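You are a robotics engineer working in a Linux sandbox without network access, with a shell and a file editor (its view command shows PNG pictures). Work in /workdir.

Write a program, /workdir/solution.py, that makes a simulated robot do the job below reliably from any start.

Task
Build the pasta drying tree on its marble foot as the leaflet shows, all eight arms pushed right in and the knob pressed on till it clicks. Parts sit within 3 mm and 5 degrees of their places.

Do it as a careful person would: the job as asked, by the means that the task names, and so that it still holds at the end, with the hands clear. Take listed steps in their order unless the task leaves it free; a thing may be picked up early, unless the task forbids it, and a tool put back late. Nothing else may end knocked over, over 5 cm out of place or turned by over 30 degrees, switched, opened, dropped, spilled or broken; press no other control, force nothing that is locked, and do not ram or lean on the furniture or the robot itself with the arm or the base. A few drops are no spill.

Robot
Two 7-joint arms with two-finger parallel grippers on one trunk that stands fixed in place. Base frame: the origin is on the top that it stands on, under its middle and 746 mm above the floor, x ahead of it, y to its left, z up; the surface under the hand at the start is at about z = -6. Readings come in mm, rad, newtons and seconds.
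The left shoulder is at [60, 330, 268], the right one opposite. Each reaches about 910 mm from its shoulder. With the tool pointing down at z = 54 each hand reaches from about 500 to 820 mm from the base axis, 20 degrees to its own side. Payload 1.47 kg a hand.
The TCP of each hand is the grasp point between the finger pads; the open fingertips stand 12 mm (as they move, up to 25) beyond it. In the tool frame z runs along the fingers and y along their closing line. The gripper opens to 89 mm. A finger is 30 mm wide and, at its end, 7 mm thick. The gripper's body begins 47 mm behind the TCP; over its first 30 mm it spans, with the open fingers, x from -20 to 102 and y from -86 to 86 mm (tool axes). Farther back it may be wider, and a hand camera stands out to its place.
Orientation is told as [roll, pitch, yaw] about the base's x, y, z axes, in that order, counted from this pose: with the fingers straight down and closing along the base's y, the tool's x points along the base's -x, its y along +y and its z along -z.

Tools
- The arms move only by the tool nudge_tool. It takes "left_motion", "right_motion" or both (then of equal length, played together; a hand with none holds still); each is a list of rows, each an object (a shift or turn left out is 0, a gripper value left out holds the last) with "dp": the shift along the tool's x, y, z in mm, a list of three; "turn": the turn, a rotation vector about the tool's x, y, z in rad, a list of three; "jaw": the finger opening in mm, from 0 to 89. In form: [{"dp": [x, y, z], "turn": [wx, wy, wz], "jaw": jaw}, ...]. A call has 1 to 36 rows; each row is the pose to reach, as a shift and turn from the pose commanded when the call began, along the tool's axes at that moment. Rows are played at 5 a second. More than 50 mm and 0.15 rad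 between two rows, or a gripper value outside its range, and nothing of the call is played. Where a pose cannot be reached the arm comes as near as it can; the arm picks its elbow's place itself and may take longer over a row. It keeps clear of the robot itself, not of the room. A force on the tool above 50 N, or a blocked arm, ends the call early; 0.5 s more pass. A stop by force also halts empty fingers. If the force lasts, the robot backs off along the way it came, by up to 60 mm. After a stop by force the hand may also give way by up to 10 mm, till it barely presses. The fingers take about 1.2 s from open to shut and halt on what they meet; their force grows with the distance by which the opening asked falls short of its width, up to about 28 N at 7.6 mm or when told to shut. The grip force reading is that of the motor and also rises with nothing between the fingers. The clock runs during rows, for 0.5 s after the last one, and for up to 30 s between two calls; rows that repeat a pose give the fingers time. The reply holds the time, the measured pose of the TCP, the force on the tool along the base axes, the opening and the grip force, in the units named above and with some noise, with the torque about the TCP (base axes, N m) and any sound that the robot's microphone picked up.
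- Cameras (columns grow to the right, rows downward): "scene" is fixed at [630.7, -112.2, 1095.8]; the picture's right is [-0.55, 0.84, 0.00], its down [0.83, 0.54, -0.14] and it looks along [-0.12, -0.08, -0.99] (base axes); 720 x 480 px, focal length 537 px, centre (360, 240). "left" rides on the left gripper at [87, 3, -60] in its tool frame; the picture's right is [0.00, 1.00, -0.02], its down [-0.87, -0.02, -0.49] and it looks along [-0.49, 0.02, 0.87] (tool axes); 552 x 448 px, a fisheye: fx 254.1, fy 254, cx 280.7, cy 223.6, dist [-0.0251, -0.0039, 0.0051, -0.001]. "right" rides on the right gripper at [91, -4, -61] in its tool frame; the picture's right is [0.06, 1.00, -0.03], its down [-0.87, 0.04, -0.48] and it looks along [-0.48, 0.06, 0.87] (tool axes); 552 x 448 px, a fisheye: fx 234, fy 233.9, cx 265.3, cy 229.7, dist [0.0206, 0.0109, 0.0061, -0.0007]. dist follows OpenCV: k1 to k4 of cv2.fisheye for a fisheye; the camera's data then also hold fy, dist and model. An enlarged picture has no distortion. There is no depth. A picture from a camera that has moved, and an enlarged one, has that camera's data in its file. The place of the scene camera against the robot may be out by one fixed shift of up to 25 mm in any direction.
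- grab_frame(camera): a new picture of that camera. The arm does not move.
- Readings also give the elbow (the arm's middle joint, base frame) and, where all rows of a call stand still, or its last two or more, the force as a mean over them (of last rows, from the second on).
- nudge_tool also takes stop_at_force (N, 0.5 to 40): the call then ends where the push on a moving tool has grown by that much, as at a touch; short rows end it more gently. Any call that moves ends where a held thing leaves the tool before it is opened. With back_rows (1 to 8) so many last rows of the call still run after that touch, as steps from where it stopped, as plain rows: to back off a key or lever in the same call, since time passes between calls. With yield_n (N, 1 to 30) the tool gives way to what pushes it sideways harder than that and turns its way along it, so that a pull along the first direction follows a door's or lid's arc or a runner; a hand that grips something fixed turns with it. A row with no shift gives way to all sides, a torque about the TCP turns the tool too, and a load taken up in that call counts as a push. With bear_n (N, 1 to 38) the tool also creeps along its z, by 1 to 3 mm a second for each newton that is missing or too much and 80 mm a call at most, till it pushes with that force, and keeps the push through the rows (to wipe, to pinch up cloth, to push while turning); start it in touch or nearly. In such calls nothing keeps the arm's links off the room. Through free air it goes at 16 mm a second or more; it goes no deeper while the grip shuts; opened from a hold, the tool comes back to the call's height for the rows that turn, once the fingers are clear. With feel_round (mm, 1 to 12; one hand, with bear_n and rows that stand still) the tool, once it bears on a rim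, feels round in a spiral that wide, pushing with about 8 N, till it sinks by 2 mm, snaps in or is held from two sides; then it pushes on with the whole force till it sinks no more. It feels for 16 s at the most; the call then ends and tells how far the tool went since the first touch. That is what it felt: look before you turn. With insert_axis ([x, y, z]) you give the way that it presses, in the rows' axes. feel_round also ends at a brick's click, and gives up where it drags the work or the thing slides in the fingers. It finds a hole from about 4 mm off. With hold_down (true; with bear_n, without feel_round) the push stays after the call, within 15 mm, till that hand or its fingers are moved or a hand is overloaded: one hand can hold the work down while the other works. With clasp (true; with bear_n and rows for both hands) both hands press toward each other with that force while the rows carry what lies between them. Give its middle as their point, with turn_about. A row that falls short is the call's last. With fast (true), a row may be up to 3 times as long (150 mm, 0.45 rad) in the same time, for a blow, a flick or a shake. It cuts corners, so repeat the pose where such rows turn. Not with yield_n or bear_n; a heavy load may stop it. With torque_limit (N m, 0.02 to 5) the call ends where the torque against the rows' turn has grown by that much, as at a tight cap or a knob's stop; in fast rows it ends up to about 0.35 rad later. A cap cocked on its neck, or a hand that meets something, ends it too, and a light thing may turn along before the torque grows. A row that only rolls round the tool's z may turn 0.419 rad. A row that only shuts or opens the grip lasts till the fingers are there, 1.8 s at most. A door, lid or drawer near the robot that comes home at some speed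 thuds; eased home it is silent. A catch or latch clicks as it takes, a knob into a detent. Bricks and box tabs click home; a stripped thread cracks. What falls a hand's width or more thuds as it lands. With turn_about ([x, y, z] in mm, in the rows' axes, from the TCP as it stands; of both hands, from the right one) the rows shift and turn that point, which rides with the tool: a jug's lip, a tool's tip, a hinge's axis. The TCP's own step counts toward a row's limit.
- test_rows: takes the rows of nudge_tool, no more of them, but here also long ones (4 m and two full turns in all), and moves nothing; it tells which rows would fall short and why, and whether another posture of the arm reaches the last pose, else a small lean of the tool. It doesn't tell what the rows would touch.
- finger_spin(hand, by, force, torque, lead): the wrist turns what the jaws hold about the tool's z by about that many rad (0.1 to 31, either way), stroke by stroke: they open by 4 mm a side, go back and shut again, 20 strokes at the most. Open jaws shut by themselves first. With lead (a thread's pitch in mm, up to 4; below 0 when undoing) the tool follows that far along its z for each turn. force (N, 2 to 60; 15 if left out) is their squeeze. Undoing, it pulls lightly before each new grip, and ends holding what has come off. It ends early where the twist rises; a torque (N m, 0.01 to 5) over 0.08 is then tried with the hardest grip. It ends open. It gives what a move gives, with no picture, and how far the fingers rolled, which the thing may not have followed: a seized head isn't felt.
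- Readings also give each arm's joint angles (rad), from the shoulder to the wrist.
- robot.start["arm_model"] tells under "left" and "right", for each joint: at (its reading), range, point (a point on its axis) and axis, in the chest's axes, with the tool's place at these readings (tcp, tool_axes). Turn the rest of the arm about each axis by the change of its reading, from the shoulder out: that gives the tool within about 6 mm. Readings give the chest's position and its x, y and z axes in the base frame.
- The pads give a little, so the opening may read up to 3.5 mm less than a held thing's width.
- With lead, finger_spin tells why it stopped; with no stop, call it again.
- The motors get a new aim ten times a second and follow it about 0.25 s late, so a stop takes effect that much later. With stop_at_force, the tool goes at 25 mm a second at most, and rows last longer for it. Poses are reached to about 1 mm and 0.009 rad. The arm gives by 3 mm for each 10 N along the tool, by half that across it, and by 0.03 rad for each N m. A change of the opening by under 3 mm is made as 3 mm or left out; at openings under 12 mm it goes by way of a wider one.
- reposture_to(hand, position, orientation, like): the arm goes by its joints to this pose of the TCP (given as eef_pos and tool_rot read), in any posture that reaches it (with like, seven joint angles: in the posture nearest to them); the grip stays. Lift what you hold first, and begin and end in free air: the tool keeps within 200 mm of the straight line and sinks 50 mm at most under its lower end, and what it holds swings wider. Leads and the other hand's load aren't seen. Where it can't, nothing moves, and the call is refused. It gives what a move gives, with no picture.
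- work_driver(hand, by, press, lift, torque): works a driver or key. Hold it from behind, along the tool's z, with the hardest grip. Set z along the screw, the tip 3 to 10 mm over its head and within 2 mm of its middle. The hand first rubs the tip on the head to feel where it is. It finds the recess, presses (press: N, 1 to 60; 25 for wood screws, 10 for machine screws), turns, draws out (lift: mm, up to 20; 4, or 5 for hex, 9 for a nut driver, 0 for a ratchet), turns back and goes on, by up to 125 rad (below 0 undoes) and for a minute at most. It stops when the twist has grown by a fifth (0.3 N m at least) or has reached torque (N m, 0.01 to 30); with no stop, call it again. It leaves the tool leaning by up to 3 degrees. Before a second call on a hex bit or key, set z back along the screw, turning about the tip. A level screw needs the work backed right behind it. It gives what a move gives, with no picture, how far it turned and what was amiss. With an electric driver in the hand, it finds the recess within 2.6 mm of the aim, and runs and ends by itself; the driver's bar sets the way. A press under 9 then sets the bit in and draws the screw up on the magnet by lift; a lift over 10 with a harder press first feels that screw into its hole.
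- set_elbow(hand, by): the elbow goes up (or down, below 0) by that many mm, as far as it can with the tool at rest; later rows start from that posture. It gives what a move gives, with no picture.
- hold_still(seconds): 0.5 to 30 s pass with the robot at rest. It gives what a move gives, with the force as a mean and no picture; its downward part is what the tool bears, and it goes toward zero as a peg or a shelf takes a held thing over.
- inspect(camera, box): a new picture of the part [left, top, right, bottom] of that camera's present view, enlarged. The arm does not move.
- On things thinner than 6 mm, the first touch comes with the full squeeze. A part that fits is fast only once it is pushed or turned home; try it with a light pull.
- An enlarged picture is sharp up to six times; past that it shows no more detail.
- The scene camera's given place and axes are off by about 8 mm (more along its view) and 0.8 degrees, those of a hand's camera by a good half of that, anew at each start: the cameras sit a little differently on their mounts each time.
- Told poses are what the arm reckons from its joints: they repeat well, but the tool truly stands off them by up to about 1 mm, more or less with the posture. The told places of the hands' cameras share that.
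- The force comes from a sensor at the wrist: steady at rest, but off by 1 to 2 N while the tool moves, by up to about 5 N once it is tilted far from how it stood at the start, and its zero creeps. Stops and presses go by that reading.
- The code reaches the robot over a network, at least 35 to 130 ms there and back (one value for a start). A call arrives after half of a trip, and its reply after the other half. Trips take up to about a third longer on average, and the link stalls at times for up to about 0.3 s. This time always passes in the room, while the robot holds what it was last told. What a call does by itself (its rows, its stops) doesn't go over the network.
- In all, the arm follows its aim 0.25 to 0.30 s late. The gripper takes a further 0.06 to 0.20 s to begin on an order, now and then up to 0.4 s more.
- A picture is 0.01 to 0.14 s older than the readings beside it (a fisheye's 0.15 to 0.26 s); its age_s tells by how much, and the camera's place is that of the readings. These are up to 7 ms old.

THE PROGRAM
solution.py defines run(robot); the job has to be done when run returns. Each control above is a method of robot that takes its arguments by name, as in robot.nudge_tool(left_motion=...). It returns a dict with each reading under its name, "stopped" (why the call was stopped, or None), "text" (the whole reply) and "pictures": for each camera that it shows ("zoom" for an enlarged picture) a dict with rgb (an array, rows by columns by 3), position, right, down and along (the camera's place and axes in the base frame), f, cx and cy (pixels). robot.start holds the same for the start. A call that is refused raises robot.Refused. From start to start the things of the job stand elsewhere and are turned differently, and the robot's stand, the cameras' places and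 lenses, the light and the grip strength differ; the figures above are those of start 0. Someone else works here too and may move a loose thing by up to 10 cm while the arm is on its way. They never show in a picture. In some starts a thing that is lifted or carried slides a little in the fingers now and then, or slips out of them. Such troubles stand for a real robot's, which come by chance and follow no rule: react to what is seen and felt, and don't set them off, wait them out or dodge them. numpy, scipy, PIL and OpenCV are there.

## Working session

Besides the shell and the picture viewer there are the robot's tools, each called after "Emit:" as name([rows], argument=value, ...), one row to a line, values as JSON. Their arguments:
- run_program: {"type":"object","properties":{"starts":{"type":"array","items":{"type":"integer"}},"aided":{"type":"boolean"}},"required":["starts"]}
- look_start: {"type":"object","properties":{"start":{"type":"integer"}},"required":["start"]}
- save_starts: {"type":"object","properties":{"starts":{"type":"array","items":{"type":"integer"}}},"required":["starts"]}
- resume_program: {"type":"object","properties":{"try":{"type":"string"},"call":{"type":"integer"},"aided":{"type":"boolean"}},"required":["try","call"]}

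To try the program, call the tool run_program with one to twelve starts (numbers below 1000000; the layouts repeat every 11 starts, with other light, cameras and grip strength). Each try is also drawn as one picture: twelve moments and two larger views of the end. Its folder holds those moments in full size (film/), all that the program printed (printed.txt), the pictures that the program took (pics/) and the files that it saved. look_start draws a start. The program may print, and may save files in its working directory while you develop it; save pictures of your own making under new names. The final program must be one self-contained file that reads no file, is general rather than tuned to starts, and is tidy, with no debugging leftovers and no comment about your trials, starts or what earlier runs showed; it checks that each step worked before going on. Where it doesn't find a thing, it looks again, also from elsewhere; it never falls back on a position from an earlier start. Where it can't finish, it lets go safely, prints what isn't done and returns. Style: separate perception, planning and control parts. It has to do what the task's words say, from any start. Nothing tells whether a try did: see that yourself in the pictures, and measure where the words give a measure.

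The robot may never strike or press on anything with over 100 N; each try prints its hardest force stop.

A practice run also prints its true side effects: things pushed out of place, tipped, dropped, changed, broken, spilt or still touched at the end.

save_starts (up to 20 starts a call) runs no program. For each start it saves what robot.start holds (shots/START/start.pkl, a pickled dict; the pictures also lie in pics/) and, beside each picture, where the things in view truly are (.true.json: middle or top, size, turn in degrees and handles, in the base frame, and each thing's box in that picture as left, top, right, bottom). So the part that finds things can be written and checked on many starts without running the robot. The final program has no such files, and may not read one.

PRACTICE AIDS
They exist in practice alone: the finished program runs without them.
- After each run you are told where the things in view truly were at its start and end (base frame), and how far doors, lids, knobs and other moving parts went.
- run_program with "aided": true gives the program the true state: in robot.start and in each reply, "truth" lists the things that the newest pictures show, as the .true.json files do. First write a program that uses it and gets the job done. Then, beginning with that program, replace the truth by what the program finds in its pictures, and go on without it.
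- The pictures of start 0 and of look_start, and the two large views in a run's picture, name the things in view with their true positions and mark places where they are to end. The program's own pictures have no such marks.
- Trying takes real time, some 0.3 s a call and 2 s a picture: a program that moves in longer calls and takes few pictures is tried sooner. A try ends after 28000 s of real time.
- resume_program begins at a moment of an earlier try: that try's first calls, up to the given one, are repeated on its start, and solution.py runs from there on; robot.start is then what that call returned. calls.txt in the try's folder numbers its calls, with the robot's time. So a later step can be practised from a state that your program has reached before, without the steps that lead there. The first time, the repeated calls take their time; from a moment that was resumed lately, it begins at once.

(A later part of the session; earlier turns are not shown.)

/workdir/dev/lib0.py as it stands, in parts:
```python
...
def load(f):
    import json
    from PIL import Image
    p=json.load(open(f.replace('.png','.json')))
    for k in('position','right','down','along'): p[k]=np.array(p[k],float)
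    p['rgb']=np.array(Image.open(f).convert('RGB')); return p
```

```bash
cd /workdir && awk '/arm_7/,/arm_8/' runs/041_start43/printed.txt | cut -c1-220 | sed -n 60,90p; python3 - <<'E'
import pickle,numpy as np
L=pickle.load(open('runs/041_start43/log.pkl','rb'))
for e in L:
    vs=e.get('views') or []
    for v in vs[:1]:
        if v['n']>150 and v['truth']:
            T=[t for t in v['truth'] if t['name']=='dowel arm']
            big=[(t['tilt'],t['centre']) for t in T if t['tilt']>8]
            if big: print(v['n'],e.get('who'),big)
E
```

```text
   . 725 push_end nud l 1264.8 [ 348.5 -129.   233.1] F [-4.8 11.4  4. ] M [0.29, 0.12, 0.04] o 28.9  
   . 725 push_end nud r 1264.8 [ 411.6 -314.1  209.6] F [  5.2 -14.2   1.4] M [-0.25, -0.05, -0.02] o 0.0  
    press [15.1 10.2] [0.1 0.1 0.7] 3.9
   . 726 push_end nud l 1266.3 [ 348.4 -127.8  233.6] F [-7.3 18.1  4.9] M [0.34, 0.12, 0.21] o 28.9  
   . 726 push_end nud r 1266.3 [ 411.  -311.2  211.5] F [  8.2 -23.5   1.7] M [-0.44, -0.1, -0.02] o 0.0  
    press [24.9  8.6] [-0.1  0.1  0.8] 4.9
   . 727 push_end nud l 1267.8 [ 348.9 -129.8  233.9] F [-8.3 21.2  5.7] M [0.66, 0.14, 0.09] o 28.9  
   . 727 push_end nud r 1267.8 [ 409.8 -305.5  214.5] F [  9.3 -26.1   3.2] M [-0.45, -0.1, -0.03] o 0.0  
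    press [27.8  1.2] [-0.1  0.2  1.6] 5.7
   . 728 push_end nud l 1269.4 [ 347.9 -129.1  233.7] F [-10.8  26.3   6.2] M [0.46, 0.07, 0.0] o 28.9  
   . 728 push_end nud r 1269.4 [ 407.7 -300.6  216. ] F [ 13.6 -32.5   2. ] M [-0.56, -0.14, -0.01] o 0.0  
    press [35.2 -2.8] [ 1.8  0.6 -0.4] 6.2
   . 729 push_end nud l 1270.9 [ 347.8 -127.9  233.6] F [-12.1  30.2   6.1] M [0.52, 0.18, 0.08] o 28.9  
   . 729 push_end nud r 1270.9 [ 409.1 -298.8  217. ] F [ 14.3 -38.    3. ] M [-0.66, -0.21, 0.01] o 0.0  
    press [40.7 -2.7] [0.4 0.2 0.3] 6.1
   . 730 push_end nud l 1272.2 [ 348.2 -128.2  233.6] F [-13.8  33.6   5.5] M [0.56, 0.22, 0.02] o 28.9  
   . 730 push_end nud r 1272.2 [ 409.4 -298.8  216.9] F [ 15.7 -40.9   2.6] M [-0.71, -0.23, 0.0] o 0.0  
    press [43.8 -3. ] [ 0.6  0.2 -0.3] 5.4
   . 731 press_dowel nud l 1274.2 [ 348.3 -129.8  233.6] F [-0.3 -0.9  0.9] M [-0.23, -0.08, -0.01] o 28.9  
   . 731 press_dowel nud r 1274.2 [ 416.3 -327.9  210.3] F [ 0.1 -0.3  0.2] M [0.01, 0.03, -0.01] o 0.0  
   . 732 press_dowel nud r 1275.9 [ 416.6 -327.4  260.7] F [-0.4 -0.2  0.9] M [-0.02, -0.03, -0.02] o 0.0  
   . 733 let_go nud l 1277.6 [ 348.3 -129.7  232.6] F [-0.3 -0.1  0.6] M [-0.03, -0.09, -0.02] o 49.6  
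   . 734 let_go nud l 1279.2 [ 348.4 -129.2  288. ] F [-0.4  0.3  0.1] M [-0.03, -0.11, -0.03] o 49.6  
## arm_8 call 734 t 1279.2 real 2035
319 check_hold [(16, [573.0, -260.0, 11.0])]
327 see_head [(16, [573.0, -260.0, 11.0])]
331 check_hold [(16, [573.0, -260.0, 11.0])]
332 see_head [(16, [573.0, -260.0, 11.0])]
334 sight_dowel [(16, [573.0, -260.0, 11.0])]
384 locate [(16, [573.0, -260.0, 11.0])]
384 locate [(16, [573.0, -260.0, 11.0])]
388 None [(16, [573.0, -260.0, 11.0])]
394 check_hold [(16, [573.0, -260.0, 11.0])]
404 see_head [(16, [573.0, -260.0, 11.0])]
408 check_hold [(16, [573.0, -260.0, 11.0])]
409 see_head [(16, [573.0, -260.0, 11.0])]
411 sight_dowel [(16, [573.0, -260.0, 11.0])]
438 locate [(16, [573.0, -260.0, 11.0])]
438 locate [(16, [573.0, -260.0, 11.0])]
442 None [(16, [573.0, -260.0, 11.0])]
448 check_hold [(16, [573.0, -260.0, 11.0])]
456 see_head [(16, [573.0, -260.0, 11.0])]
460 check_hold [(16, [573.0, -260.0, 11.0])]
461 see_head [(16, [573.0, -260.0, 11.0])]
463 sight_dowel [(16, [573.0, -260.0, 11.0])]
491 see_head [(16, [573.0, -260.0, 11.0])]
497 see_head [(16, [573.0, -260.0, 11.0])]
503 locate [(16, [573.0, -260.0, 11.0])]
503 locate [(16, [573.0, -260.0, 11.0])]
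507 None [(16, [573.0, -260.0, 11.0])]
513 check_hold [(16, [573.0, -260.0, 11.0])]
521 see_head [(16, [573.0, -260.0, 11.0])]
525 check_hold [(16, [573.0, -260.0, 11.0])]
526 see_head [(16, [573.0, -260.0, 11.0])]
528 sight_dowel [(16, [573.0, -260.0, 11.0])]
559 locate [(16, [573.0, -260.0, 11.0])]
563 None [(16, [573.0, -260.0, 11.0])]
569 check_hold [(16, [573.0, -260.0, 11.0])]
577 see_head [(16, [573.0, -260.0, 11.0])]
581 check_hold [(16, [573.0, -260.0, 11.0])]
582 see_head [(16, [573.0, -260.0, 11.0])]
584 sight_dowel [(16, [573.0, -260.0, 11.0])]
612 see_head [(16, [573.0, -260.0, 11.0])]
618 see_head [(16, [573.0, -260.0, 11.0])]
625 locate [(16, [573.0, -260.0, 11.0])]
625 locate [(16, [573.0, -260.0, 11.0])]
629 None [(16, [573.0, -260.0, 11.0])]
635 check_hold [(16, [573.0, -260.0, 11.0])]
642 see_head [(16, [573.0, -260.0, 11.0])]
646 check_hold [(16, [573.0, -260.0, 11.0])]
647 see_head [(16, [573.0, -260.0, 11.0])]
649 sight_dowel [(16, [573.0, -260.0, 11.0])]
677 see_head [(16, [573.0, -260.0, 11.0])]
683 see_head [(16, [573.0, -260.0, 11.0])]
689 locate [(16, [573.0, -260.0, 11.0])]
689 locate [(16, [573.0, -260.0, 11.0])]
693 None [(16, [573.0, -260.0, 11.0])]
699 check_hold [(18, [591.0, -253.0, 92.0])]
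706 see_head [(20, [401.0, -284.0, 202.0])]
710 check_hold [(20, [401.0, -284.0, 202.0])]
711 see_head [(20, [401.0, -284.0, 202.0])]
713 sight_dowel [(21, [391.0, -252.0, 200.0])]
739 see_head [(30, [379.0, -217.0, 194.0])]
745 see_head [(30, [265.0, -164.0, 194.0])]
752 locate [(30, [265.0, -164.0, 194.0])]
756 None [(30, [265.0, -164.0, 194.0])]
762 check_hold [(30, [265.0, -164.0, 194.0])]
769 see_head [(30, [265.0, -164.0, 194.0])]
773 check_hold [(30, [265.0, -165.0, 194.0])]
774 see_head [(30, [265.0, -165.0, 194.0])]
776 sight_dowel [(30, [265.0, -164.0, 194.0])]
801 see_head [(30, [266.0, -167.0, 194.0])]
811 see_head [(30, [270.0, -176.0, 194.0])]
821 see_head [(30, [270.0, -176.0, 194.0])]
831 see_head [(30, [270.0, -176.0, 194.0])]
841 see_head [(30, [270.0, -176.0, 194.0])]
852 see_head [(29, [269.0, -174.0, 194.0])]
862 see_head [(30, [270.0, -176.0, 194.0])]
875 see_head [(30, [270.0, -176.0, 194.0])]
887 crooked_arms [(30, [270.0, -176.0, 194.0])]
887 crooked_arms [(30, [270.0, -176.0, 194.0])]
887 crooked_arms [(30, [270.0, -176.0, 194.0])]
887 crooked_arms [(30, [270.0, -176.0, 194.0])]
887 crooked_arms [(30, [270.0, -176.0, 194.0])]
887 crooked_arms [(30, [270.0, -176.0, 194.0])]
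887 crooked_arms [(30, [270.0, -176.0, 194.0])]
887 crooked_arms [(30, [270.0, -176.0, 194.0])]
892 see_head [(30, [270.0, -176.0, 194.0])]
902 crooked_arms [(29, [269.0, -174.0, 194.0])]
902 crooked_arms [(29, [269.0, -174.0, 194.0])]
902 crooked_arms [(29, [269.0, -174.0, 194.0])]
902 crooked_arms [(29, [269.0, -174.0, 194.0])]
902 crooked_arms [(29, [269.0, -174.0, 194.0])]
902 crooked_arms [(29, [269.0, -174.0, 194.0])]
902 crooked_arms [(29, [269.0, -174.0, 194.0])]
902 crooked_arms [(29, [269.0, -174.0, 194.0])]
906 see_head [(29, [269.0, -174.0, 194.0])]
916 crooked_arms [(29, [269.0, -174.0, 194.0])]
916 crooked_arms [(29, [269.0, -174.0, 194.0])]
916 crooked_arms [(29, [269.0, -174.0, 194.0])]
916 crooked_arms [(29, [269.0, -174.0, 194.0])]
916 crooked_arms [(29, [269.0, -174.0, 194.0])]
916 crooked_arms [(29, [269.0, -174.0, 194.0])]
916 crooked_arms [(29, [269.0, -174.0, 194.0])]
916 crooked_arms [(29, [269.0, -174.0, 194.0])]
925 locate [(29, [269.0, -174.0, 194.0])]
937 see_head [(29, [269.0, -174.0, 194.0])]
938 check_hold [(29, [269.0, -174.0, 194.0])]
```

```bash
cd /workdir && cat src/c_planning.py | sed -n 330,802p
```

```text
            room[alive] = np.where(reached, np.minimum(room[alive], gap), -np.inf)
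            alive = alive[room[alive] >= MARGIN]
            if not len(alive):
                break
        cost = np.repeat([option[1] for option in options], len(swings))
        cost = cost + np.maximum(0, np.abs(postures[:, 0] - COMFORT[0]) - COMFORT[1]) @ COMFORT[2]
        cost += sum(20 * (apart(postures[:, 0], posture) < 0.2) for side, posture in self.balked if side == hand)
        marks = np.where(room >= MARGIN, 100 + room - cost, -np.inf)
        picks = marks.reshape(len(options), -1).argmax(1) + len(swings) * np.arange(len(options))
        return [Choice(marks[n], hand, poses[n], postures[n], option[2]) for n, option in zip(picks, options)]

    def vias(self, hand, start, goal, spread):
        """Random postures by which a way from start to goal may lead, those of the least detour first."""
        arm, random = self.arms[hand], self.random
        seeds = start + np.clip(random.uniform(-0.4, 1.4, (200, 1)), 0, 1) * (goal - start)
        seeds[::2, 6] = random.uniform(*sorted([start[6], goal[6]]), 100)
        tools = arm.tool(seeds)
        tools[:, :2, 3] += random.normal(0, spread, (200, 2)) * random.uniform(0, 1, (200, 1))
        tools[:, 2, 3] += (400 - tools[:, 2, 3]) * random.uniform(0, 1, 200)
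        raised = seeds + random.normal(0, spread / 400, (200, 7))
        raised[:, 1:6] += (self.rest[hand] - seeds)[:, 1:6] * random.uniform(0, 1.1, (200, 1))
        vias = np.vstack([arm.follow(tools, seeds, rounds=5)[0], raised, self.rest[hand]])
        vias = vias[arm.freedom(vias) > 0.05]
        return vias[np.argsort(apart(vias, start) + apart(vias, goal))]

    def path(self, hand, start, goal, rods, jaw, load=(), margins=MARGIN * np.array([2, 1, 1, 0.3, 0.3])):
        """Postures that lead from start to goal along straight lines in joint space, or None."""
        gaps = partial(self.gaps, hand, rods=np.vstack([self.obstacles(), rods]), jaw=jaw, load=load)
        ends = np.array([start, goal])
        at_ends = gaps(ends)

        def free(Q, margin):
            near_ends = at_ends - 3 + 20 * apart(Q[:, None], ends)[..., None]
            return np.all(gaps(Q) >= np.minimum(margin, near_ends.min(1)), 1)

        for margin, spread in zip(margins, (60, 100, 200, 150, 300)):
            vias = self.vias(hand, start, goal, spread)
            if margin <= MARGIN:
                vias = np.vstack([self.way_back[hand], vias])
            route = find_route(start, goal, vias, partial(free, margin=margin))
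            if route:
                self.way_back[hand] = np.array([start, *route])[::-1]
                return route
        return None

    def is_open(self, choice, jaw, rods):
        """Whether a roomy way leads from an arm's rest to where a choice begins."""
        hand = choice.hand
        return bool(self.path(hand, self.rest[hand], choice.postures[0], rods, jaw, margins=[2 * MARGIN] * 2))


class Tactics:
    """The ways to do each step of the job, and the best of them."""

    def __init__(self, world, planner):
        self.world, self.planner = world, planner

    def vantages(self, hand, target, distance, leans=(-30,), rolls=(0,)):
        """Ways to aim a hand's camera at a point, the best first."""
        camera = self.planner.arms[hand].camera
        options = []
        for azimuth, lean, roll in itertools.product(range(0, 360, 30), leans, rolls):
            tool = tool_pose(target, azimuth * DEG, lean * DEG, roll * DEG)
            options.append(([tool @ pose(-apply(camera, UP * distance))], 0, None))
        return ranked(self.planner.rate(hand, options, 70, swings=SWINGS[:3], fingers=True))

    def calibration_tour(self, hand):
        """Looks at the foot from near and far, with the hand turned in as different ways as the arm easily allows."""
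        def vantages(distances):
            for distance in distances:
                choices = self.vantages(hand, origin(self.world.foot), distance, (-45, -25, 5), (-22, 0, 22))
                if len(choices) >= 12:
                    break
            return [choice for choice in choices if choice.mark > choices[0].mark - 18]

        def novelty(choice):
            handy = np.abs(choice.postures[0] - tour[0].postures[0]).max() < 1.7
            turns = [turn_of(inverse(choice.poses[0]) @ other.poses[0]) for other in tour]
            return handy * np.linalg.norm(np.multiply(turns, [1, 1, 0.6]), axis=1).min()

        near, far = vantages((180, 215, 250)), vantages((360, 320))
        tour = near[:1]
        for choices in (near, near, far, far) if near and far else ():
            tour.append(max(choices, key=novelty))
        return sorted(tour, key=lambda choice: choice.postures[0, 6])

    def step_aside(self, hand, posture, jaw):
        """A free step across a hand's view, in the tool's frame, for a second look; None if there is none."""
        planner = self.planner
        steps = np.array([pose([0, side, -back]) for side in (55, -55, 35, -35) for back in (0, 25)])
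        rods = np.vstack([planner.obstacles(), planner.parked(OTHER[hand])])
        room = planner.room(hand, posture, planner.arms[hand].tool(posture[None]) @ steps, rods, jaw)
        return steps[np.minimum(room, 2 * MARGIN).argmax()] if room.max() > MARGIN else None

    def site(self):
        """The place among the parts, nearest to the foot, at which both hands have room to work on the tree."""
        world, s = self.world, self.world.scale
        here = origin(world.foot)
        shifts = np.array([r * heading(a) for r in range(0, 240, 6) for a in np.arange(36) * 10 * DEG])
        places = (here + shifts)[:, :2]
        crown = (DISC_RADIUS + DOWEL_LENGTH - HOLE_DEPTH) * s
        lack = np.maximum(0, crown + 65 - np.linalg.norm(places, axis=1))
        lack += 3 * np.maximum(0, beyond_hull(world.outline, places) + 0.6 * FOOT_RADIUS)
        for arm in self.planner.arms.values():
            reach = np.linalg.norm(places - arm.base[:2], axis=1)
            lack += np.maximum(0, 330 - reach) + np.maximum(0, reach - 560)
        things = [(world.on_axis(part, z)[:2], radius) for kind, radius, heights in
                  (("head", 45, [0]), ("knob", 20, [0]), ("dowel", 35, [-65, 0, 65]))
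                  for part in world.loose[kind] for z in heights]
        for place, radius in things:
            least = min(FOOT_RADIUS * s + radius + 8, np.linalg.norm(here[:2] - place))
            for share in (0.5, 1.0):
                lack += 5 * np.maximum(0, least - np.linalg.norm((here + share * shifts)[:, :2] - place, axis=1))
        return shifted(world.foot, shifts[np.argmin(3 * lack + np.linalg.norm(shifts, axis=1))])

    def stand(self):
        """The foot's pose at the site, turned so that the first dowel has a hole within easy reach."""
        world, site = self.world, self.site()
        grasp, _, taken = self.grasps("dowel", pose_along(UP * (world.table + REST_HEIGHT), X))[0]
        with world.supposing(head=site @ pose(UP * (POST_LENGTH - 2 * TENON_LENGTH) * world.scale)):
            marks = np.array([[self.fitting(hand, hole, inverse(grasp) @ taken)[0].mark
                               for hole in (np.arange(24) + 0.5) / 3] for hand in OTHER])
        marks = np.clip(np.minimum(marks, np.roll(marks, 1, 1)).max(0), 0, EASY).reshape(4, 6).max(0)
        steps = max(range(-3, 3), key=lambda k: marks[k] - 2 * abs(k))
        return site @ pose(turn=UP * steps * 15 * DEG)

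    def grasps(self, kind, part, unusual=False):
        """Tool poses that hold a loose part, each with a cost and the part's pose as it is taken."""
        world = self.world

        def at(point, azimuth, lean, lowest, roll=0.0):
            tool = tool_pose(point, azimuth, lean, roll)
            below = FINGERTIP * abs(tool[2, 2]) + 15 * abs(tool[2, 0]) + (OPENING[kind] / 2 + 7) * abs(tool[2, 1])
            return backed(tool, (lowest + below - point[2]) / abs(tool[2, 2]))

        if is_tipped(kind, part):
            return self.tipped_grasps(kind, part, UNUSUAL_SPINS[kind] if unusual else [0])
        if kind == "head":
            lowest = world.on_axis(part, DISC_TOP)[2] + 1.5
            return [(at(world.on_axis(part, 60), azimuth * DEG, lean * DEG, lowest), 2 * abs(lean), part)
                    for azimuth in range(0, 360, 30) for lean in ((10, -10, 18, -18) if unusual else (0,))]
        if kind == "knob":
            return [(at(world.on_axis(part, 12), azimuth * DEG, lean * DEG, part[2, 3] + 4), 0.4 * abs(lean), part)
                    for azimuth in range(0, 360, 30) for lean in ((20, -20, 35, -35, -50) if unusual else (0,))]
        found = []
        for end in (1, -1):
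            taken = pose_along(origin(part), end * axis(part))
            azimuth = bearing(axis(taken))
            if kind == "post":
                found += [(at(world.on_axis(taken, 12), azimuth + np.pi, -lean * DEG, origin(part)[2] - 10),
                           abs(lean - 45), taken) for lean in ((55, 35) if unusual else (45,))]
                continue
            for along, lean, roll, cost in UNUSUAL_DOWEL_GRIPS if unusual else DOWEL_GRIPS:
                point, flip = world.on_axis(taken, along), -1 if lean < 0 else 1
                grasp = at(point, bearing(flip * axis(taken)), lean * DEG - flip * np.arcsin(axis(taken)[2]),
                           max(point[2] - 9.5 - 0.25 * abs(roll), world.table + 1), roll * DEG)
                depth = bite(inverse(grasp) @ taken)
                on_rail = along > RAIL_SPAN / 2 - 20 and point[2] - world.table > 12
                if depth > LEAST_BITE + 1:
                    cost += 2 * max(0, 7 - depth) + 12 * on_rail + 7 * self.crowding(grasp, part)
                    found.append((grasp, cost, taken @ pose(turn=-UP * flip * ROLL_CREEP * roll * DEG)))
        return found

    def tipped_grasps(self, kind, part, spins):
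        """Grips across a knob, or the neck or collar of a head, that has tipped over. They cost the less the
        more upright the hand can set it down."""
        world, tilt = self.world, tilt_of(part)
        if kind == "knob":
            place, facing, most = np.r_[world.on_axis(part, 11)[:2], world.lowest(kind, part) + 3], 0, 90 * DEG
        elif tilt < 110 * DEG:
            place, facing, most = world.on_axis(part, DISC_TOP + 2), tilt, 92 * DEG
        else:
            place, facing, most = world.on_axis(part, COLLAR_TOP - 2), tilt - np.pi, 62 * DEG
        face, found = pose(place, UP * bearing(axis(part))) @ pose(turn=Y * facing), []
        for side, lean in itertools.product((1, -1), np.linspace(*LOW_LEANS, 7)):
            slant = side * lean - facing
            tip = [-11 * np.sin(slant), 0, 15 * abs(np.sin(slant))]
            grip = backed(tool_pose(tip, bearing(side * X), side * slant), FINGERTIP)
            held = inverse(face @ grip) @ part
            _, still, rocking = setting_down(kind, held)
            for spin in spins if abs(slant) < most else ():
                grasp = face @ pose(turn=UP * spin * DEG) @ grip
                found.append((grasp, (still + rocking + abs(spin)) / 3 + 8 * abs(slant), grasp @ held))
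        return found

    def crowding(self, grasp, dowel):
        """How deep the backs of the open fingers would cut into the other dowels."""
        world = self.world
        points = [world.on_axis(other, z) for other in world.loose["dowel"] if not same_place(other, dowel)
                  for z in range(-78, 79, 4)]
        points = apply(inverse(grasp), np.reshape(points, (-1, 3)))
        points[:, :2] = np.abs(points[:, :2])
        corners = np.array([(15, 7, FINGERTIP), (15, 14, 15)]) + Y * OPENING["dowel"] / 2
        gaps = np.linalg.norm(np.maximum(points[:, None] - corners, 0), axis=-1)
        return (DOWEL_RADIUS * world.scale + 0.5 - gaps).max(initial=0)

    def futility(self, tool):
        """The cost of trying again where, or just as, it has been tried in vain."""
        changes = [inverse(tool) @ other for other in self.world.futile]
        return sum((12 + 18 * (np.linalg.norm(turn_of(change)) < 9 * DEG)) * (np.linalg.norm(origin(change)) < 16)
                   for change in changes)

    @staticmethod
    def approach(kind, grasp):
        """Tool poses to look at a part, to stand over it and to grip it."""
        over = shifted(grasp, UP * 24) if kind == "dowel" else backed(shifted(grasp, UP * 10), 28)
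        return [over @ pose([0, np.clip(-170 * grasp[2, 1], -30, 30), -60]), over, grasp]

    def takings(self, kind, part, hands):
        """Ways to take a part, the best first. The option of each is the part's pose in the hand."""
        choices, jaws = [], [PEEPING, OPENING[kind], OPENING[kind]]
        for unusual in (False, True):
            options = [(self.approach(kind, grasp), cost + self.futility(grasp), inverse(grasp) @ taken)
                       for grasp, cost, taken in self.grasps(kind, part, unusual)]
            choices += [choice for hand in hands
                        for choice in self.planner.rate(hand, options, jaws, without=kind)]
            usable = ranked(choices)
            if kind == "dowel" and self.is_jammed(part):
                usable = self.with_pinning(usable, part)
            if best(usable).mark > 122:
                break
        return usable

    def mounting(self, hand, kind, held):
        """The way to bring the post, head or knob down onto its place: over it, home, and what may follow."""
        world, s = self.world, self.world.scale
        grip = inverse(held)
        options = []
        if kind == "post":
            for k in range(4):
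                home = world.foot @ pose(UP * (POST_LENGTH / 2 - TENON_LENGTH) * s, UP * k * np.pi / 2) @ grip
                moved = world.stand @ inverse(world.foot) @ home
                options.append(([shifted(home, UP * 60), home, moved, backed(moved, 70)], 0, None))
        elif kind == "head":
            top = world.foot @ pose(UP * (POST_LENGTH - 2 * TENON_LENGTH) * s)
            for k, other in itertools.product(range(8), (np.pi / 4, -np.pi / 4)):
                home = top @ pose(turn=UP * k * np.pi / 4) @ grip
                options.append(([shifted(home, UP * 60), home, turned(home, origin(top), other)], 0, other))
        else:
            for k in range(12):
                home = pose(world.on_axis(world.head, NECK_TOP), UP * k * np.pi / 6) @ grip
                options.append(([shifted(home, UP * 50), home], 0, None))
        return best(self.planner.rate(hand, options, OPENING[kind], without="tree"))

    def taking(self, kind, part, hands=tuple(OTHER), like=None):
        """The best way to take a part from which it can also be put in its place. One that is like an
        earlier choice has the edge."""
        def mark(choice):
            alike = like and like.hand == choice.hand and np.abs(like.postures[0] - choice.postures[0]).max() < ALIKE
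            return choice.mark + 12 * bool(alike)

        choices = sorted(self.takings(kind, part, hands), key=mark, reverse=True)[:12]
        if is_tipped(kind, part):
            return best(choices[:1])
        for least in (112, 0):
            for choice in choices:
                if kind == "dowel":
                    sequel = best(self.fitting(choice.hand, hole, choice.option)[0] for hole in self.open_holes())
                else:
                    sequel = self.mounting(choice.hand, kind, choice.option)
                if sequel.mark > least:
                    return choice
        return Choice(-np.inf)

    def mates(self, dowel):
        """Where the other dowels of a dowel's rest lie, or have lain."""
        world, loose = self.world, self.world.loose["dowel"]
        gone = [seen for seen in world.seen_dowels if not any(same_place(seen, other) for other in loose)]
        return [other for other in loose + gone if other[2, 3] - world.table > 9
                and np.linalg.norm(origin(other) - origin(dowel)) < 150 and not same_place(other, dowel)]

    def splay(self, dowel):
        """How much farther a dowel is from its mates at the rail on its z side than at the other."""
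        ends = [self.world.on_axis(dowel, z) for z in (-RAIL_SPAN / 2, RAIL_SPAN / 2)]
        return np.median([np.diff(np.abs(apply(inverse(mate), ends)[:, 1])) for mate in self.mates(dowel)] or [0])

    def has_stuck(self, dowel):
        return any(same_place(dowel, other) for other in self.world.stuck)

    def is_jammed(self, dowel):
        """A dowel that lies level but askew on its rest is likely to be jammed between the lugs."""
        level = abs(dowel[2, 2]) < 2.5 * DEG and dowel[2, 3] - self.world.table > 12
        return self.has_stuck(dowel) or (level and 8 < abs(self.splay(dowel)) < 30)

    def jam_points(self, dowel):
        """Where a jammed dowel crosses the rails: between its lugs, and where it splays out."""
        rail = np.copysign(RAIL_SPAN / 2, self.splay(dowel))
        return self.world.on_axis(dowel, -rail), self.world.on_axis(dowel, rail)

    def unhooking(self, dowel):
        """Moves that free a jammed dowel: the end that splays out rises, then the other."""
        pinched, free = self.jam_points(dowel)
        hinge = 7 * DEG * unit(np.cross(free - pinched, UP))
        first = pose(pinched, hinge) @ pose(-pinched)
        return [first, first @ pose(free, -hinge) @ pose(-free)]

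    def pinning(self, taking, dowel):
        """The way for the other hand to hold down a dowel's rest: by another dowel on it, or by a rail."""
        world, options = self.world, []
        for mate in self.mates(dowel):
            points = ([world.on_axis(mate, z) + UP * DOWEL_RADIUS for z in (-30, 0, 30)]
                      if any(mate is loose for loose in world.loose["dowel"]) else
                      [world.on_axis(mate, z) for z in (-RAIL_SPAN / 2, RAIL_SPAN / 2)])
            for point, quarter, lean, roll in itertools.product(points, range(4), (-45, -25, 0, 15), (-32, 0, 32)):
                tool = tool_pose(point, bearing(axis(mate)) + quarter * np.pi / 2, lean * DEG, roll * DEG)
                tool = tool @ pose([*np.clip(4 * tool[2, :2], -1, 1) * [13, 5], -FINGERTIP])
                cost = np.linalg.norm(point - origin(dowel)) / 6 + (abs(lean) + abs(roll)) / 15 + self.futility(tool)
                options.append(([backed(shifted(tool, UP * 70), 90), shifted(tool, UP * 25), tool], cost - 15, None))
        rods = np.vstack([self.planner.arm_rods(taking.hand, posture, 18) for posture in taking.postures[1:]])
        choices = ranked(self.planner.rate(OTHER[taking.hand], options, 0, rods, swings=SWINGS[:3]))
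        return next((choice for choice in choices[:2] if self.planner.is_open(choice, 0, rods)), Choice(-np.inf))

    def with_pinning(self, takings, dowel):
        """Ways to take a jammed dowel, marked down where the grip is rolled or far from the end that splays
        out, or where the other hand can't well hold the rest."""
        def eased(taking):
            reach = np.linalg.norm(origin(taking.poses[2]) - self.jam_points(dowel)[1])
            return replace(taking, mark=taking.mark - 0.7 * abs(roll_of(taking.option)) / DEG - 0.15 * (reach - 40))

        choices, unpinned = [], -np.inf if self.has_stuck(dowel) else 60
        for taking in ranked(map(eased, takings))[:30]:
            if taking.mark > best(choices).mark + 5:
                mark = min(taking.mark, max(self.pinning(taking, dowel).mark, unpinned))
                choices.append(replace(taking, mark=mark))
        return ranked(choices)

    def knob_is_handy(self, knob):
        """Whether the knob is still easy to get at with arms all round the tree."""
        with self.world.supposing(filled=np.arange(0, 8, 0.25)):
            choice = self.taking("knob", knob)
            return choice.mark > 100 and self.planner.is_open(choice, PEEPING, self.planner.parked(OTHER[choice.hand]))

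    def free_spots(self, kind):
        """Places among the things on the table where a part could lie, the roomiest and clearest of the tree first."""
        world = self.world
        outline, foot = np.array(world.outline), origin(world.foot)
        xs, ys = map(np.arange, outline.min(0), outline.max(0), (30, 30))
        spots = np.array(list(itertools.product(xs, ys, [world.table])))
        rods = [(*foot, *foot, FOOT_RADIUS * world.scale + 10), (0, 0, 0, 0, 0, 0, 130)]
        rods += [(*arm.base, *arm.base, 150) for arm in self.planner.arms.values()]
        rods += [(*world.on_axis(part, -70), *world.on_axis(part, 70), 45) for part in world.seen_dowels]
        rods += [(*origin(part), *origin(part), 60) for other in ("head", "knob") for part in world.loose[other]]
        room = np.minimum(15 - beyond_hull(outline, spots), rod_gaps(spots[:, None], 0, np.array(rods)))
        lack = np.maximum(0, {"post": 100, "head": 50, "dowel": 90, "knob": 25}[kind] - room)
        return spots[np.argsort(12 * lack + np.abs(np.linalg.norm(spots - foot, axis=1) - 310))]

    def putting(self, hand, kind, held):
        """The way to lay a part on a free spot from which it is easily taken. The option is its pose there."""
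        (lean, tilt, _), choices = setting_down(kind, held), []
        for spot in self.free_spots(kind)[:150]:
            options = []
            for azimuth in range(0, 360, 30):
                part = self.world.laid(kind, tool_pose(spot, azimuth * DEG, lean) @ held, spot)
                tips = apply(part @ inverse(held), [(15, 0, FINGERTIP), (-15, 0, FINGERTIP)])
                tool = shifted(part @ inverse(held), UP * max(0, spot[2] + 3 - tips[:, 2].min()))
                options.append(([backed(shifted(tool, UP * 25), 45), tool], 0, part))
            ways = ranked(self.planner.rate(hand, options, OPENING[kind]))
            if ways and is_tipped(kind, ways[0].option):
                way, sequel = max(((way, self.taking(kind, way.option)) for way in ways),
                                  key=lambda pair: pair[0].mark / 3 + pair[1].mark)
                if sequel.mark > 0 and setting_down(kind, sequel.option)[1] < tilt:
                    return way
            elif ways and ways[0].mark > 115 and (kind != "knob" or self.knob_is_handy(ways[0].option)):
                return ways[0]
            choices += ways[:1]
        return best(choices[:3])

    def from_above(self, height, jaw, postures):
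        """The way to bring fingertips down the head's axis to this height, best from near an arm's present posture."""
        place = self.world.on_axis(self.world.head, height) + UP * FINGERTIP
        options = [([tool_pose(place + UP * rise, azimuth * DEG) for rise in (65, 0)], 0, None)
                   for azimuth in range(0, 360, 30)]
        return handiest([choice for hand in OTHER for choice in self.planner.rate(hand, options, jaw, without="tree")],
                        postures)

    def neck_grip(self, azimuth):
        return tool_pose(self.world.on_axis(self.world.head, DISC_TOP) + UP * (FINGERTIP + 2), azimuth)

    def push_pose(self, dowel):
        """The tool pose in which the side of the shut fingers touches this dowel's outer end."""
        end = self.world.on_axis(dowel, DOWEL_LENGTH / 2)
        return backed(tool_pose(end + 15 * axis(dowel), bearing(axis(dowel)), -np.arcsin(axis(dowel)[2])), 3)

    def fitting(self, hand, hole, held=None):
        """Ways for one hand to fit the dowel that it holds, or else only to push the one in the hole, and
        for the other hand to hold the head by its neck."""
        seat = self.world.seat(hole)
        pushing = [self.push_pose(seat @ pose(UP * out)) for out in (22, 0)]
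        carried = ([shifted(pushing[0], UP * 50)] if held is None else
                   [seat @ pose(UP * out) @ inverse(held) for out in (70, 10)])
        fits = [self.planner.rate(hand, [(carried + pushing, 0, hole)], 21, without="tree", swings=[swing])[0]
                for swing in SWINGS[:3]]
        return self.with_holder(fits, bearing(axis(seat)) + np.array([85, -85]) * DEG)

    def with_holder(self, choices, azimuths):
        """The best of one hand's choices with the other hand on the head's neck, and the way for that hand."""
        holds = [([shifted(grip, UP * 55), grip], 0, None) for grip in map(self.neck_grip, azimuths)]
        pair = Choice(-np.inf), None
        for choice in ranked(choices):
            if choice.mark > pair[0].mark:
                rods = np.vstack([self.planner.arm_rods(choice.hand, posture, 12) for posture in choice.postures])
                hold = best(self.planner.rate(OTHER[choice.hand], holds, 36, rods, without="tree"))
                if hold.mark > pair[0].mark:
                    pair = replace(choice, mark=min(choice.mark, hold.mark)), hold
        return pair

    def rolls(self, hand, postures, dowel, held):
        """The angles by which a hand can roll the dowel that it holds in a hole, the smallest first."""
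        planner, other = self.planner, OTHER[hand]
        angles = ROLL_STEP * np.array(sorted(range(-10, 11), key=abs))
        tools = np.array([dowel @ pose(turn=UP * angle) @ inverse(held) for angle in angles])
        rods = np.vstack([planner.obstacles("tree"), planner.arm_rods(other, postures[other])])
        room = planner.room(hand, postures[hand], tools, rods, 12)
        return angles[(room >= min(MARGIN, room[0]) - 5) & (np.abs(roll_of(held) + angles) < MOST_ROLL + ROLL_STEP)]

    def root_grip(self, hole, side):
        dowel = self.world.seat(hole)
        return backed(tool_pose(self.world.on_axis(dowel, -22), bearing(side * axis(dowel))), 8)

    def turnings(self, holes, angles, hands=tuple(OTHER)):
        """Ways to grip the dowel in one of the holes at its root and to swing it round the post to these angles."""
        options = []
        for hole, side in itertools.product(holes, (1, -1)):
            path = [turned(self.root_grip(hole, side), origin(self.world.head), angle) for angle in angles]
            options.append(([shifted(path[0], UP * 50), *path, shifted(path[-1], UP * 50)], 0, (hole, side)))
        return [choice for hand in hands for choice in self.planner.rate(hand, options, PEEPING, without="tree")]

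    def turning(self, angle, hands):
        return best(self.turnings(self.world.filled, np.linspace(0, angle + np.sign(angle) * TURN_LAG, 5), hands))

    def open_holes(self):
        """The holes whose turn it is: first those along the post's faces, then those between."""
        empty = [hole for hole in range(8) if hole not in self.world.filled]
        return [hole for hole in empty if hole % 2 == 0] or empty

    def next_arm(self):
        """How far to turn the tree first, and which dowel to take then with which hand. A jammed one comes
        first, while there is room for both hands at its rest."""
        tree = origin(self.world.head)
        dowels = sorted(self.world.loose["dowel"], key=lambda dowel: np.linalg.norm((origin(dowel) - tree)[:2]))

        def offers(dowels, allowance):
            for rank, dowel in enumerate(dowels):
                for taking in self.takings("dowel", dowel, OTHER)[:8] if 4 * rank < allowance() - 3 else ():
                    yield 4 * rank + 100 + AMPLE - taking.mark, taking.hand, taking.option, dowel

        with suppress(Setback):
            return self.best_turn(OTHER, partial(offers, [dowel for dowel in dowels if self.is_jammed(dowel)]))
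        return self.best_turn(OTHER, partial(offers, dowels))

    def turn_for(self, hand, held):
        """How far the other hand is to turn the tree for a dowel that is in hand."""
        return self.best_turn([OTHER[hand]], lambda allowance: [(0, hand, held, None)])[0]

    def best_turn(self, turners, offers):
        """The cheapest turn of the tree, hand and dowel among offers of (cost, hand, pose in it, dowel)."""
        world, head = self.world, self.world.head
        least, plan, unease = 200, None, {}
        for steps in sorted(range(-12, 13), key=abs):
            angle, effort = steps * 15 * DEG, 12 + abs(steps) if steps else 0
            if effort > least - 3 or (steps and self.turning(angle, turners).mark < 0):
                continue
            with world.supposing(head=turned(head, origin(head), angle)):
                for cost, hand, held, dowel in offers(lambda: least - effort):
                    for hole in self.open_holes() if effort + cost < least else ():
                        key = (hand, (3 * hole + steps) % 24, *np.round(turn_of(held), 1), round(held[0, 3] / 10))
                        if key not in unease:
                            unease[key] = 2 * max(0, EASY - self.fitting(hand, hole, held)[0].mark)
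                        if effort + cost + unease[key] < least:
                            least, plan = effort + cost + unease[key], (angle, hand, dowel)
        if plan is None:
            raise Setback("no dowel can be brought to a hole")
        return plan
```

```bash
cd /workdir && awk '/arm_1/,/arm_2/' runs/041_start34/printed.txt | grep -a "unhook nud\|^lift\|^Setback\| take nud\|  rest" | cut -c1-130 | sed 's/ M \[.*\] o/ o/; s/   \. //; s/ nud//' | head -150
```

```text
164 take r 266.3 [252.1  40.   51.1] F [-1.   0.1  0. ] o 17.5  
168 take r 277.7 [252.3  40.3  50.9] F [-0.9 -0.3 -0.8] o 10.3  
lift [237.7  21.4   8.4] [([180.0, 57.0, 0.0], 150.0, 0)] [([180.0, 57.0, 23.0], 150.0, 0)]
  rest False 0.24 0.22
170 take r 280.6 [252.7  40.5  27.3] F [-0.6 -0.4 -0.2] o 10.3  
Setback: the rest came up with the dowel.
185 take l 346.2 [220.6   0.3  51.9] F [-0.1 -0.7 -0.5] o 18.0  
189 unhook r 353.4 [ 430.1 -356.2  369.6] F [-0.7  0.2  0.2] o 0.0  
192 unhook r 358.5 [254.5 108.9 176.1] F [-0.7  0.1  0.1] o 0.0  
193 unhook r 361.8 [211.4  80.3  56.9] F [-0.7 -0.  -0.1] o 0.0  
194 unhook r 364.9 [211.5  80.6  38.3] F [-0.9 -0.3  1.7] o 0.0  ["stopped in row 13 (right hand): 
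195 unhook r 366.7 [211.5  81.   37.8] F [-2.3 -4.8 16. ] o 0.0  
196 unhook r 368.4 [211.3  81.3  37.5] F [-1.9 -6.7 25.6] o 0.0  
197 unhook r 369.6 [211.3  81.2  37.6] F [-1.8 -3.4 24.7] o 0.0  
198 unhook r 370.8 [211.3  81.2  37.6] F [-2.  -2.3 26.3] o 0.0  
199 unhook l 373.2 [220.4  -1.7  27.9] F [ -0.7   0.9 -11.3] o 10.3  
200 unhook l 376.0 [222.    1.5  37.3] F [  2.3   2.4 -13. ] o 10.3  
201 unhook l 377.5 [221.8   1.6  38.2] F [  2.9   1.8 -15.8] o 10.3  
202 unhook l 378.9 [221.4   1.9  39.8] F [  3.1   1.9 -16.1] o 10.3  
203 unhook l 380.4 [221.3   2.2  41.3] F [  1.1   2.2 -16.3] o 10.3  
204 unhook l 381.8 [221.4   2.8  43.7] F [  3.3   2.6 -17.1] o 10.3  
205 unhook l 383.2 [221.7   2.7  45.2] F [  1.5   3.3 -17.4] o 10.3  
206 unhook l 384.6 [221.2   3.   47. ] F [  3.1   2.9 -17.6] o 10.3  
207 unhook l 386.0 [221.7   3.8  48.7] F [  1.8   2.9 -17.7] o 10.3  
208 unhook l 387.4 [221.3   3.8  50.3] F [  3.3   3.6 -18.4] o 10.3  
209 unhook r 391.3 [253.1 108.7 176.5] F [-0.7  0.3  0.1] o 0.0  
210 take l 393.3 [221.6  -0.1  51.9] F [ 0.2 -0.8 -1.2] o 10.3  
lift [237.6  21.    9.1] [([181.0, 57.0, 0.0], 150.0, 0)] [([180.0, 56.0, 17.0], 151.0, 10)]
  rest False 0.32 0.27
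212 take l 396.1 [220.9  -0.8  29.8] F [-0.9 -1.   3.8] o 10.3  ["stopped in row 11 (left hand): t
Setback: the rest came up with the dowel.
225 take l 458.1 [221.8  -0.3  51.7] F [ 0.6 -0.6 -0.4] o 17.5  
231 unhook r 467.4 [233.4 118.8 174.8] F [-0.7 -0.5  0. ] o 0.0  
232 unhook r 470.6 [179.  100.   60.9] F [-0.3  0.3  0.3] o 0.0  
233 unhook r 474.0 [178.5  99.9  39.5] F [-0.3 -0.7  2. ] o 0.0  ["stopped in row 14 (right hand)
234 unhook r 475.8 [178.6 100.2  39. ] F [-1.2 -5.3 16.7] o 0.0  
235 unhook r 477.5 [178.7 100.7  38.9] F [-1.9 -5.1 25.8] o 0.0  
236 unhook r 478.7 [178.8 100.6  38.9] F [-2.  -3.5 25.4] o 0.0  
237 unhook r 480.1 [178.8 100.6  38.9] F [-2.1 -2.2 26.8] o 0.0  
238 unhook l 482.6 [220.2  -1.9  27.8] F [ 1.1  0.3 -9.2] o 10.3  
239 unhook l 485.4 [221.5   0.8  36.6] F [  1.2   1.5 -13.7] o 10.3  
240 unhook l 486.8 [221.3   0.8  38. ] F [  1.9   1.4 -15.2] o 10.3  
241 unhook l 488.2 [221.6   1.3  39.5] F [  0.4   2.  -15.5] o 10.3  
242 unhook l 489.6 [221.3   1.1  41.4] F [  1.5   2.6 -15.8] o 10.8  
243 unhook l 491.1 [221.4   1.7  43.6] F [  1.4   2.7 -17.1] o 10.8  
244 unhook l 492.5 [221.4   1.7  44.9] F [  1.1   2.6 -17. ] o 10.8  
245 unhook l 493.9 [221.4   2.   46.2] F [  1.6   2.7 -17.5] o 10.8  
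246 unhook l 495.3 [221.7   2.7  48.2] F [  1.    2.8 -18. ] o 10.8  
247 unhook l 496.8 [221.5   2.5  49.9] F [  1.6   3.1 -18.8] o 10.8  
248 unhook r 500.6 [233.6 118.2 175.2] F [-0.4 -0.4  0.3] o 0.0  
249 take l 502.6 [221.1  -0.5  51.8] F [ 0.1 -0.6 -1.1] o 10.3  
lift [237.7  21.1   8.7] [([180.0, 57.0, 0.0], 150.0, 0)] [([180.0, 55.0, 18.0], 151.0, 9)]
  rest False 0.28 0.27
251 take l 505.3 [221.3  -1.1  28.5] F [-0.5 -1.6  2.1] o 10.3  
Setback: the rest came up with the dowel.
264 take l 572.9 [259.2  49.   50.8] F [ 0.5 -0.3 -0.7] o 17.5  
273 unhook r 592.8 [147.2  71.9 177.4] F [-0.2 -0.2  0.3] o 0.0  
274 unhook r 596.0 [188.4  48.2  56. ] F [-0.3  0.3  0.1] o 0.0  
275 unhook r 599.3 [189.   48.9  36.4] F [-0.5  0.   1.2] o 0.0  ["stopped in row 13 (right hand): 
276 unhook r 601.1 [188.8  49.1  36.1] F [-1.3 -3.9 15.8] o 0.0  
277 unhook r 602.7 [188.6  49.4  35.9] F [-1.9 -6.9 28.4] o 0.0  
278 unhook r 604.0 [188.8  49.6  36. ] F [-1.  -4.4 25.3] o 0.0  
279 unhook r 605.2 [188.7  49.5  36. ] F [ 0.  -2.4 23.9] o 0.0  
280 unhook l 608.2 [255.8  48.5  31. ] F [  3.6  -0.3 -17.6] o 10.3  
281 unhook l 610.6 [256.8  50.3  33.2] F [  2.9   1.1 -18.7] o 10.3  
282 unhook l 612.0 [256.6  50.3  34.3] F [  3.5   2.3 -20. ] o 10.3  
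283 unhook l 613.5 [256.2  50.5  35.7] F [  4.1   1.9 -21.3] o 10.3  
284 unhook r 617.3 [146.3  71.2 177.1] F [-0.4  0.2  0.3] o 0.0  
285 take l 618.9 [259.2  48.6  51.5] F [ 0.  -0.5 -1. ] o 10.8  
lift [237.6  20.4   8.5] [([180.0, 56.0, 0.0], 151.0, 0)] [([182.0, 56.0, 15.0], 151.0, 5)]
  rest False 0.21 0.22
287 take l 621.4 [259.3  48.8  29.9] F [ 0.2 -0.3  0.4] o 10.3  ["stopped in row 9 (left hand): the 
Setback: the rest came up with the dowel.
304 take l 687.6 [221.7  -0.6  51.8] F [ 0.4 -0.5 -0.3] o 17.5  
310 unhook r 698.7 [225.  114.3 158.7] F [ 0.4  0.1 -0. ] o 0.0  
311 unhook r 701.9 [152.9 116.1  60.2] F [-0.2  0.3 -0. ] o 0.0  
312 unhook r 705.3 [152.5 115.9  39.1] F [-0.2 -0.3  1.6] o 0.0  ["stopped in row 14 (right hand):
313 unhook r 707.1 [152.6 116.2  38.6] F [-0.5 -5.  16.4] o 0.0  
314 unhook r 708.8 [153.  116.8  38.2] F [-0.7 -6.6 26.5] o 0.0  
315 unhook r 710.0 [153.  116.7  38.3] F [-1.1 -2.6 25.3] o 0.0  
316 unhook r 711.2 [153.  116.7  38.3] F [-1.  -2.5 25.2] o 0.0  
317 unhook l 713.6 [220.5  -1.9  30. ] F [-1.   2.1 -3.6] o 10.3  
318 unhook l 716.4 [221.    0.2  39.6] F [-1.1  3.3 -4.7] o 10.8  
319 unhook l 717.9 [221.4   0.4  40.8] F [-2.5  2.1 -5.2] o 10.8  
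320 unhook l 719.3 [221.2   0.2  42.5] F [-2.6  3.2 -5.6] o 10.8  
321 unhook l 720.7 [221.    0.4  45.4] F [-1.7  2.3 -5.5] o 10.8  
322 unhook l 722.1 [221.1   0.4  47.6] F [-2.5  3.2 -5.6] o 10.8  
323 unhook l 723.5 [221.2   0.4  48.9] F [-2.9  3.1 -5.5] o 10.8  
324 unhook l 725.1 [221.    0.6  51.3] F [-2.5  2.9 -4.9] o 10.8  
325 unhook l 726.6 [220.9   0.6  52.9] F [-3.1  3.7 -5.6] o 10.8  
326 unhook l 728.0 [220.7   0.4  54.9] F [-3.   3.5 -6. ] o 10.8  
327 unhook r 731.8 [224.5 114.8 158.6] F [ 0.1 -0.2  0.1] o 0.0  
328 take l 733.9 [222.3  -0.2  51.9] F [-0.1 -0.5 -0.9] o 10.8  
lift [238.2  20.9   9.1] [([181.0, 56.0, 0.0], 151.0, 0)] [([182.0, 56.0, 16.0], 151.0, 6)]
  rest False 0.30 0.27
330 take l 736.8 [222.3  -0.7  29. ] F [ 0.6 -0.4  0.9] o 10.3  
Setback: the rest came up with the dowel.
344 take l 814.3 [260.   49.   51.4] F [ 0.6 -0.8 -0.4] o 17.5  
352 unhook r 830.5 [132.   49.  193.7] F [-0.7 -0.1  0. ] o 0.0  
353 unhook r 833.9 [152.6  36.8  61. ] F [-0.5  0.1 -0.1] o 0.0  
354 unhook r 837.3 [151.9  37.7  39.9] F [-0.5 -0.3  0.5] o 0.0  ["stopped in row 14 (right hand): 
355 unhook r 839.1 [151.6  37.8  39.7] F [-2.6 -5.5 15.3] o 0.0  
356 unhook r 840.8 [151.7  38.   39.5] F [-0.9 -9.2 27.2] o 0.0  
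357 unhook r 842.0 [151.6  38.   39.6] F [-0.7 -4.3 22.6] o 0.0  
358 unhook r 843.2 [151.6  38.   39.5] F [-0.8 -4.5 26.4] o 0.0  
359 unhook l 846.2 [257.5  48.5  33.6] F [  3.8   2.2 -10.7] o 10.3  
360 unhook l 848.7 [258.4  49.8  35.1] F [  3.3   1.9 -12.9] o 10.8  
361 unhook l 850.1 [258.1  50.3  37.1] F [  3.9   2.2 -12.8] o 10.8  
362 unhook l 851.5 [257.9  50.6  38.8] F [  3.6   2.4 -13.4] o 10.8  
363 unhook l 852.9 [257.6  51.1  40.6] F [  3.    2.4 -14.4] o 10.8  
364 unhook l 854.3 [257.7  51.   42.2] F [  2.4   3.2 -14.7] o 10.8  
365 unhook l 855.8 [257.8  51.1  43.8] F [  3.    3.3 -15. ] o 10.8  
366 unhook l 857.2 [257.9  51.3  45.8] F [  3.2   3.3 -15.7] o 10.8  
367 unhook l 858.6 [257.8  51.5  47.6] F [  3.4   3.6 -15.5] o 10.8  
368 unhook l 860.0 [257.6  51.6  49.3] F [  3.2   3.6 -15.8] o 10.8  
369 unhook r 864.1 [131.2  47.7 192.8] F [-0.2 -0.3 -0.1] o 0.0  
370 take l 866.1 [259.8  49.   51.1] F [ 0.5 -0.4 -0.9] o 10.8  
lift [238.4  20.2   9. ] [([181.0, 56.0, 0.0], 151.0, 0)] [([182.0, 57.0, 15.0], 150.0, 5)]
  rest False 0.21 0.22
372 take l 868.9 [260.3  49.7  29. ] F [-0.1  1.   3.7] o 10.3  ["stopped in row 11 (left hand): th
Setback: the rest came up with the dowel.
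387 take l 949.9 [254.8  43.   52.6] F [ 0.8 -0.4 -0.7] o 17.5  
395 unhook r 966.4 [146.3  73.9 193.5] F [-0.4 -0.3 -0.2] o 0.0  
396 unhook r 969.9 [166.4  61.8  61.6] F [-0.1 -0.2  0.1] o 0.0  
397 unhook r 973.3 [165.9  62.7  40. ] F [-0.5 -0.4  0.9] o 0.0  ["stopped in row 14 (right hand): 
398 unhook r 975.1 [166.1  63.2  39.8] F [-1.2 -5.  14.6] o 0.0  
399 unhook r 976.8 [165.9  63.3  39.8] F [-1.8 -8.9 26.3] o 0.0  
400 unhook r 978.0 [165.9  63.3  39.8] F [-1.3 -5.8 24.5] o 0.0  
401 unhook r 979.2 [165.9  63.3  39.7] F [-1.2 -4.7 25.7] o 0.0  
402 unhook l 982.0 [252.8  42.   34.2] F [  3.6   2.3 -11.3] o 10.3  
403 unhook l 984.5 [253.5  43.7  37.3] F [  2.    3.9 -12.5] o 10.3  
404 unhook l 985.9 [253.4  44.3  39. ] F [  1.5   3.  -13.2] o 10.8  
405 unhook l 987.4 [253.2  44.1  40.6] F [  1.9   3.9 -13.6] o 10.8  
406 unhook l 988.8 [252.8  44.5  42.2] F [  1.7   3.7 -14.3] o 10.8  
407 unhook l 990.2 [252.9  44.7  43.9] F [  1.4   3.9 -14.9] o 10.8  
408 unhook l 991.6 [252.7  45.1  46.1] F [  1.3   3.7 -15.4] o 10.8  
409 unhook l 993.0 [253.   44.9  47.2] F [  1.6   5.  -15.8] o 10.8  
410 unhook l 994.5 [252.4  45.1  49.3] F [  2.2   5.3 -15.9] o 10.8  
411 unhook l 995.9 [252.2  45.6  51.3] F [  2.1   4.  -16.4] o 10.8  
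412 unhook r 999.9 [147.2  73.  193.2] F [-0.3 -0.7  0.5] o 0.0  
413 take l 1001.9 [255.1  43.5  52.3] F [ 0.3 -0.3 -1.1] o 10.8  
lift [238.8  21.4   9.4] [([182.0, 57.0, 0.0], 150.0, 0)] [([183.0, 57.0, 14.0], 150.0, 5)]
  rest False 0.24 0.22
415 take l 1004.5 [254.6  42.9  30.5] F [-0.3  1.1  5.1] o 10.3  ["stopped in row 10 (left hand): t
Setback: the rest came up with the dowel.
430 take l 1086.2 [259.9  49.7  52.6] F [ 0.8 -0.6 -0.5] o 17.5  
439 unhook r 1108.4 [111.4  95.2 194.5] F [-0.3 -0.7  0.5] o 0.0  
440 unhook r 1111.8 [131.8  83.9  62.6] F [-0.5 -0.1  0.4] o 0.0  
441 unhook r 1115.3 [131.7  84.5  39.9] F [-0.5 -0.6  1.2] o 0.0  ["stopped in row 15 (right hand):
442 unhook r 1117.1 [131.6  84.9  39.7] F [-0.8 -5.1 14.6] o 0.0  
```

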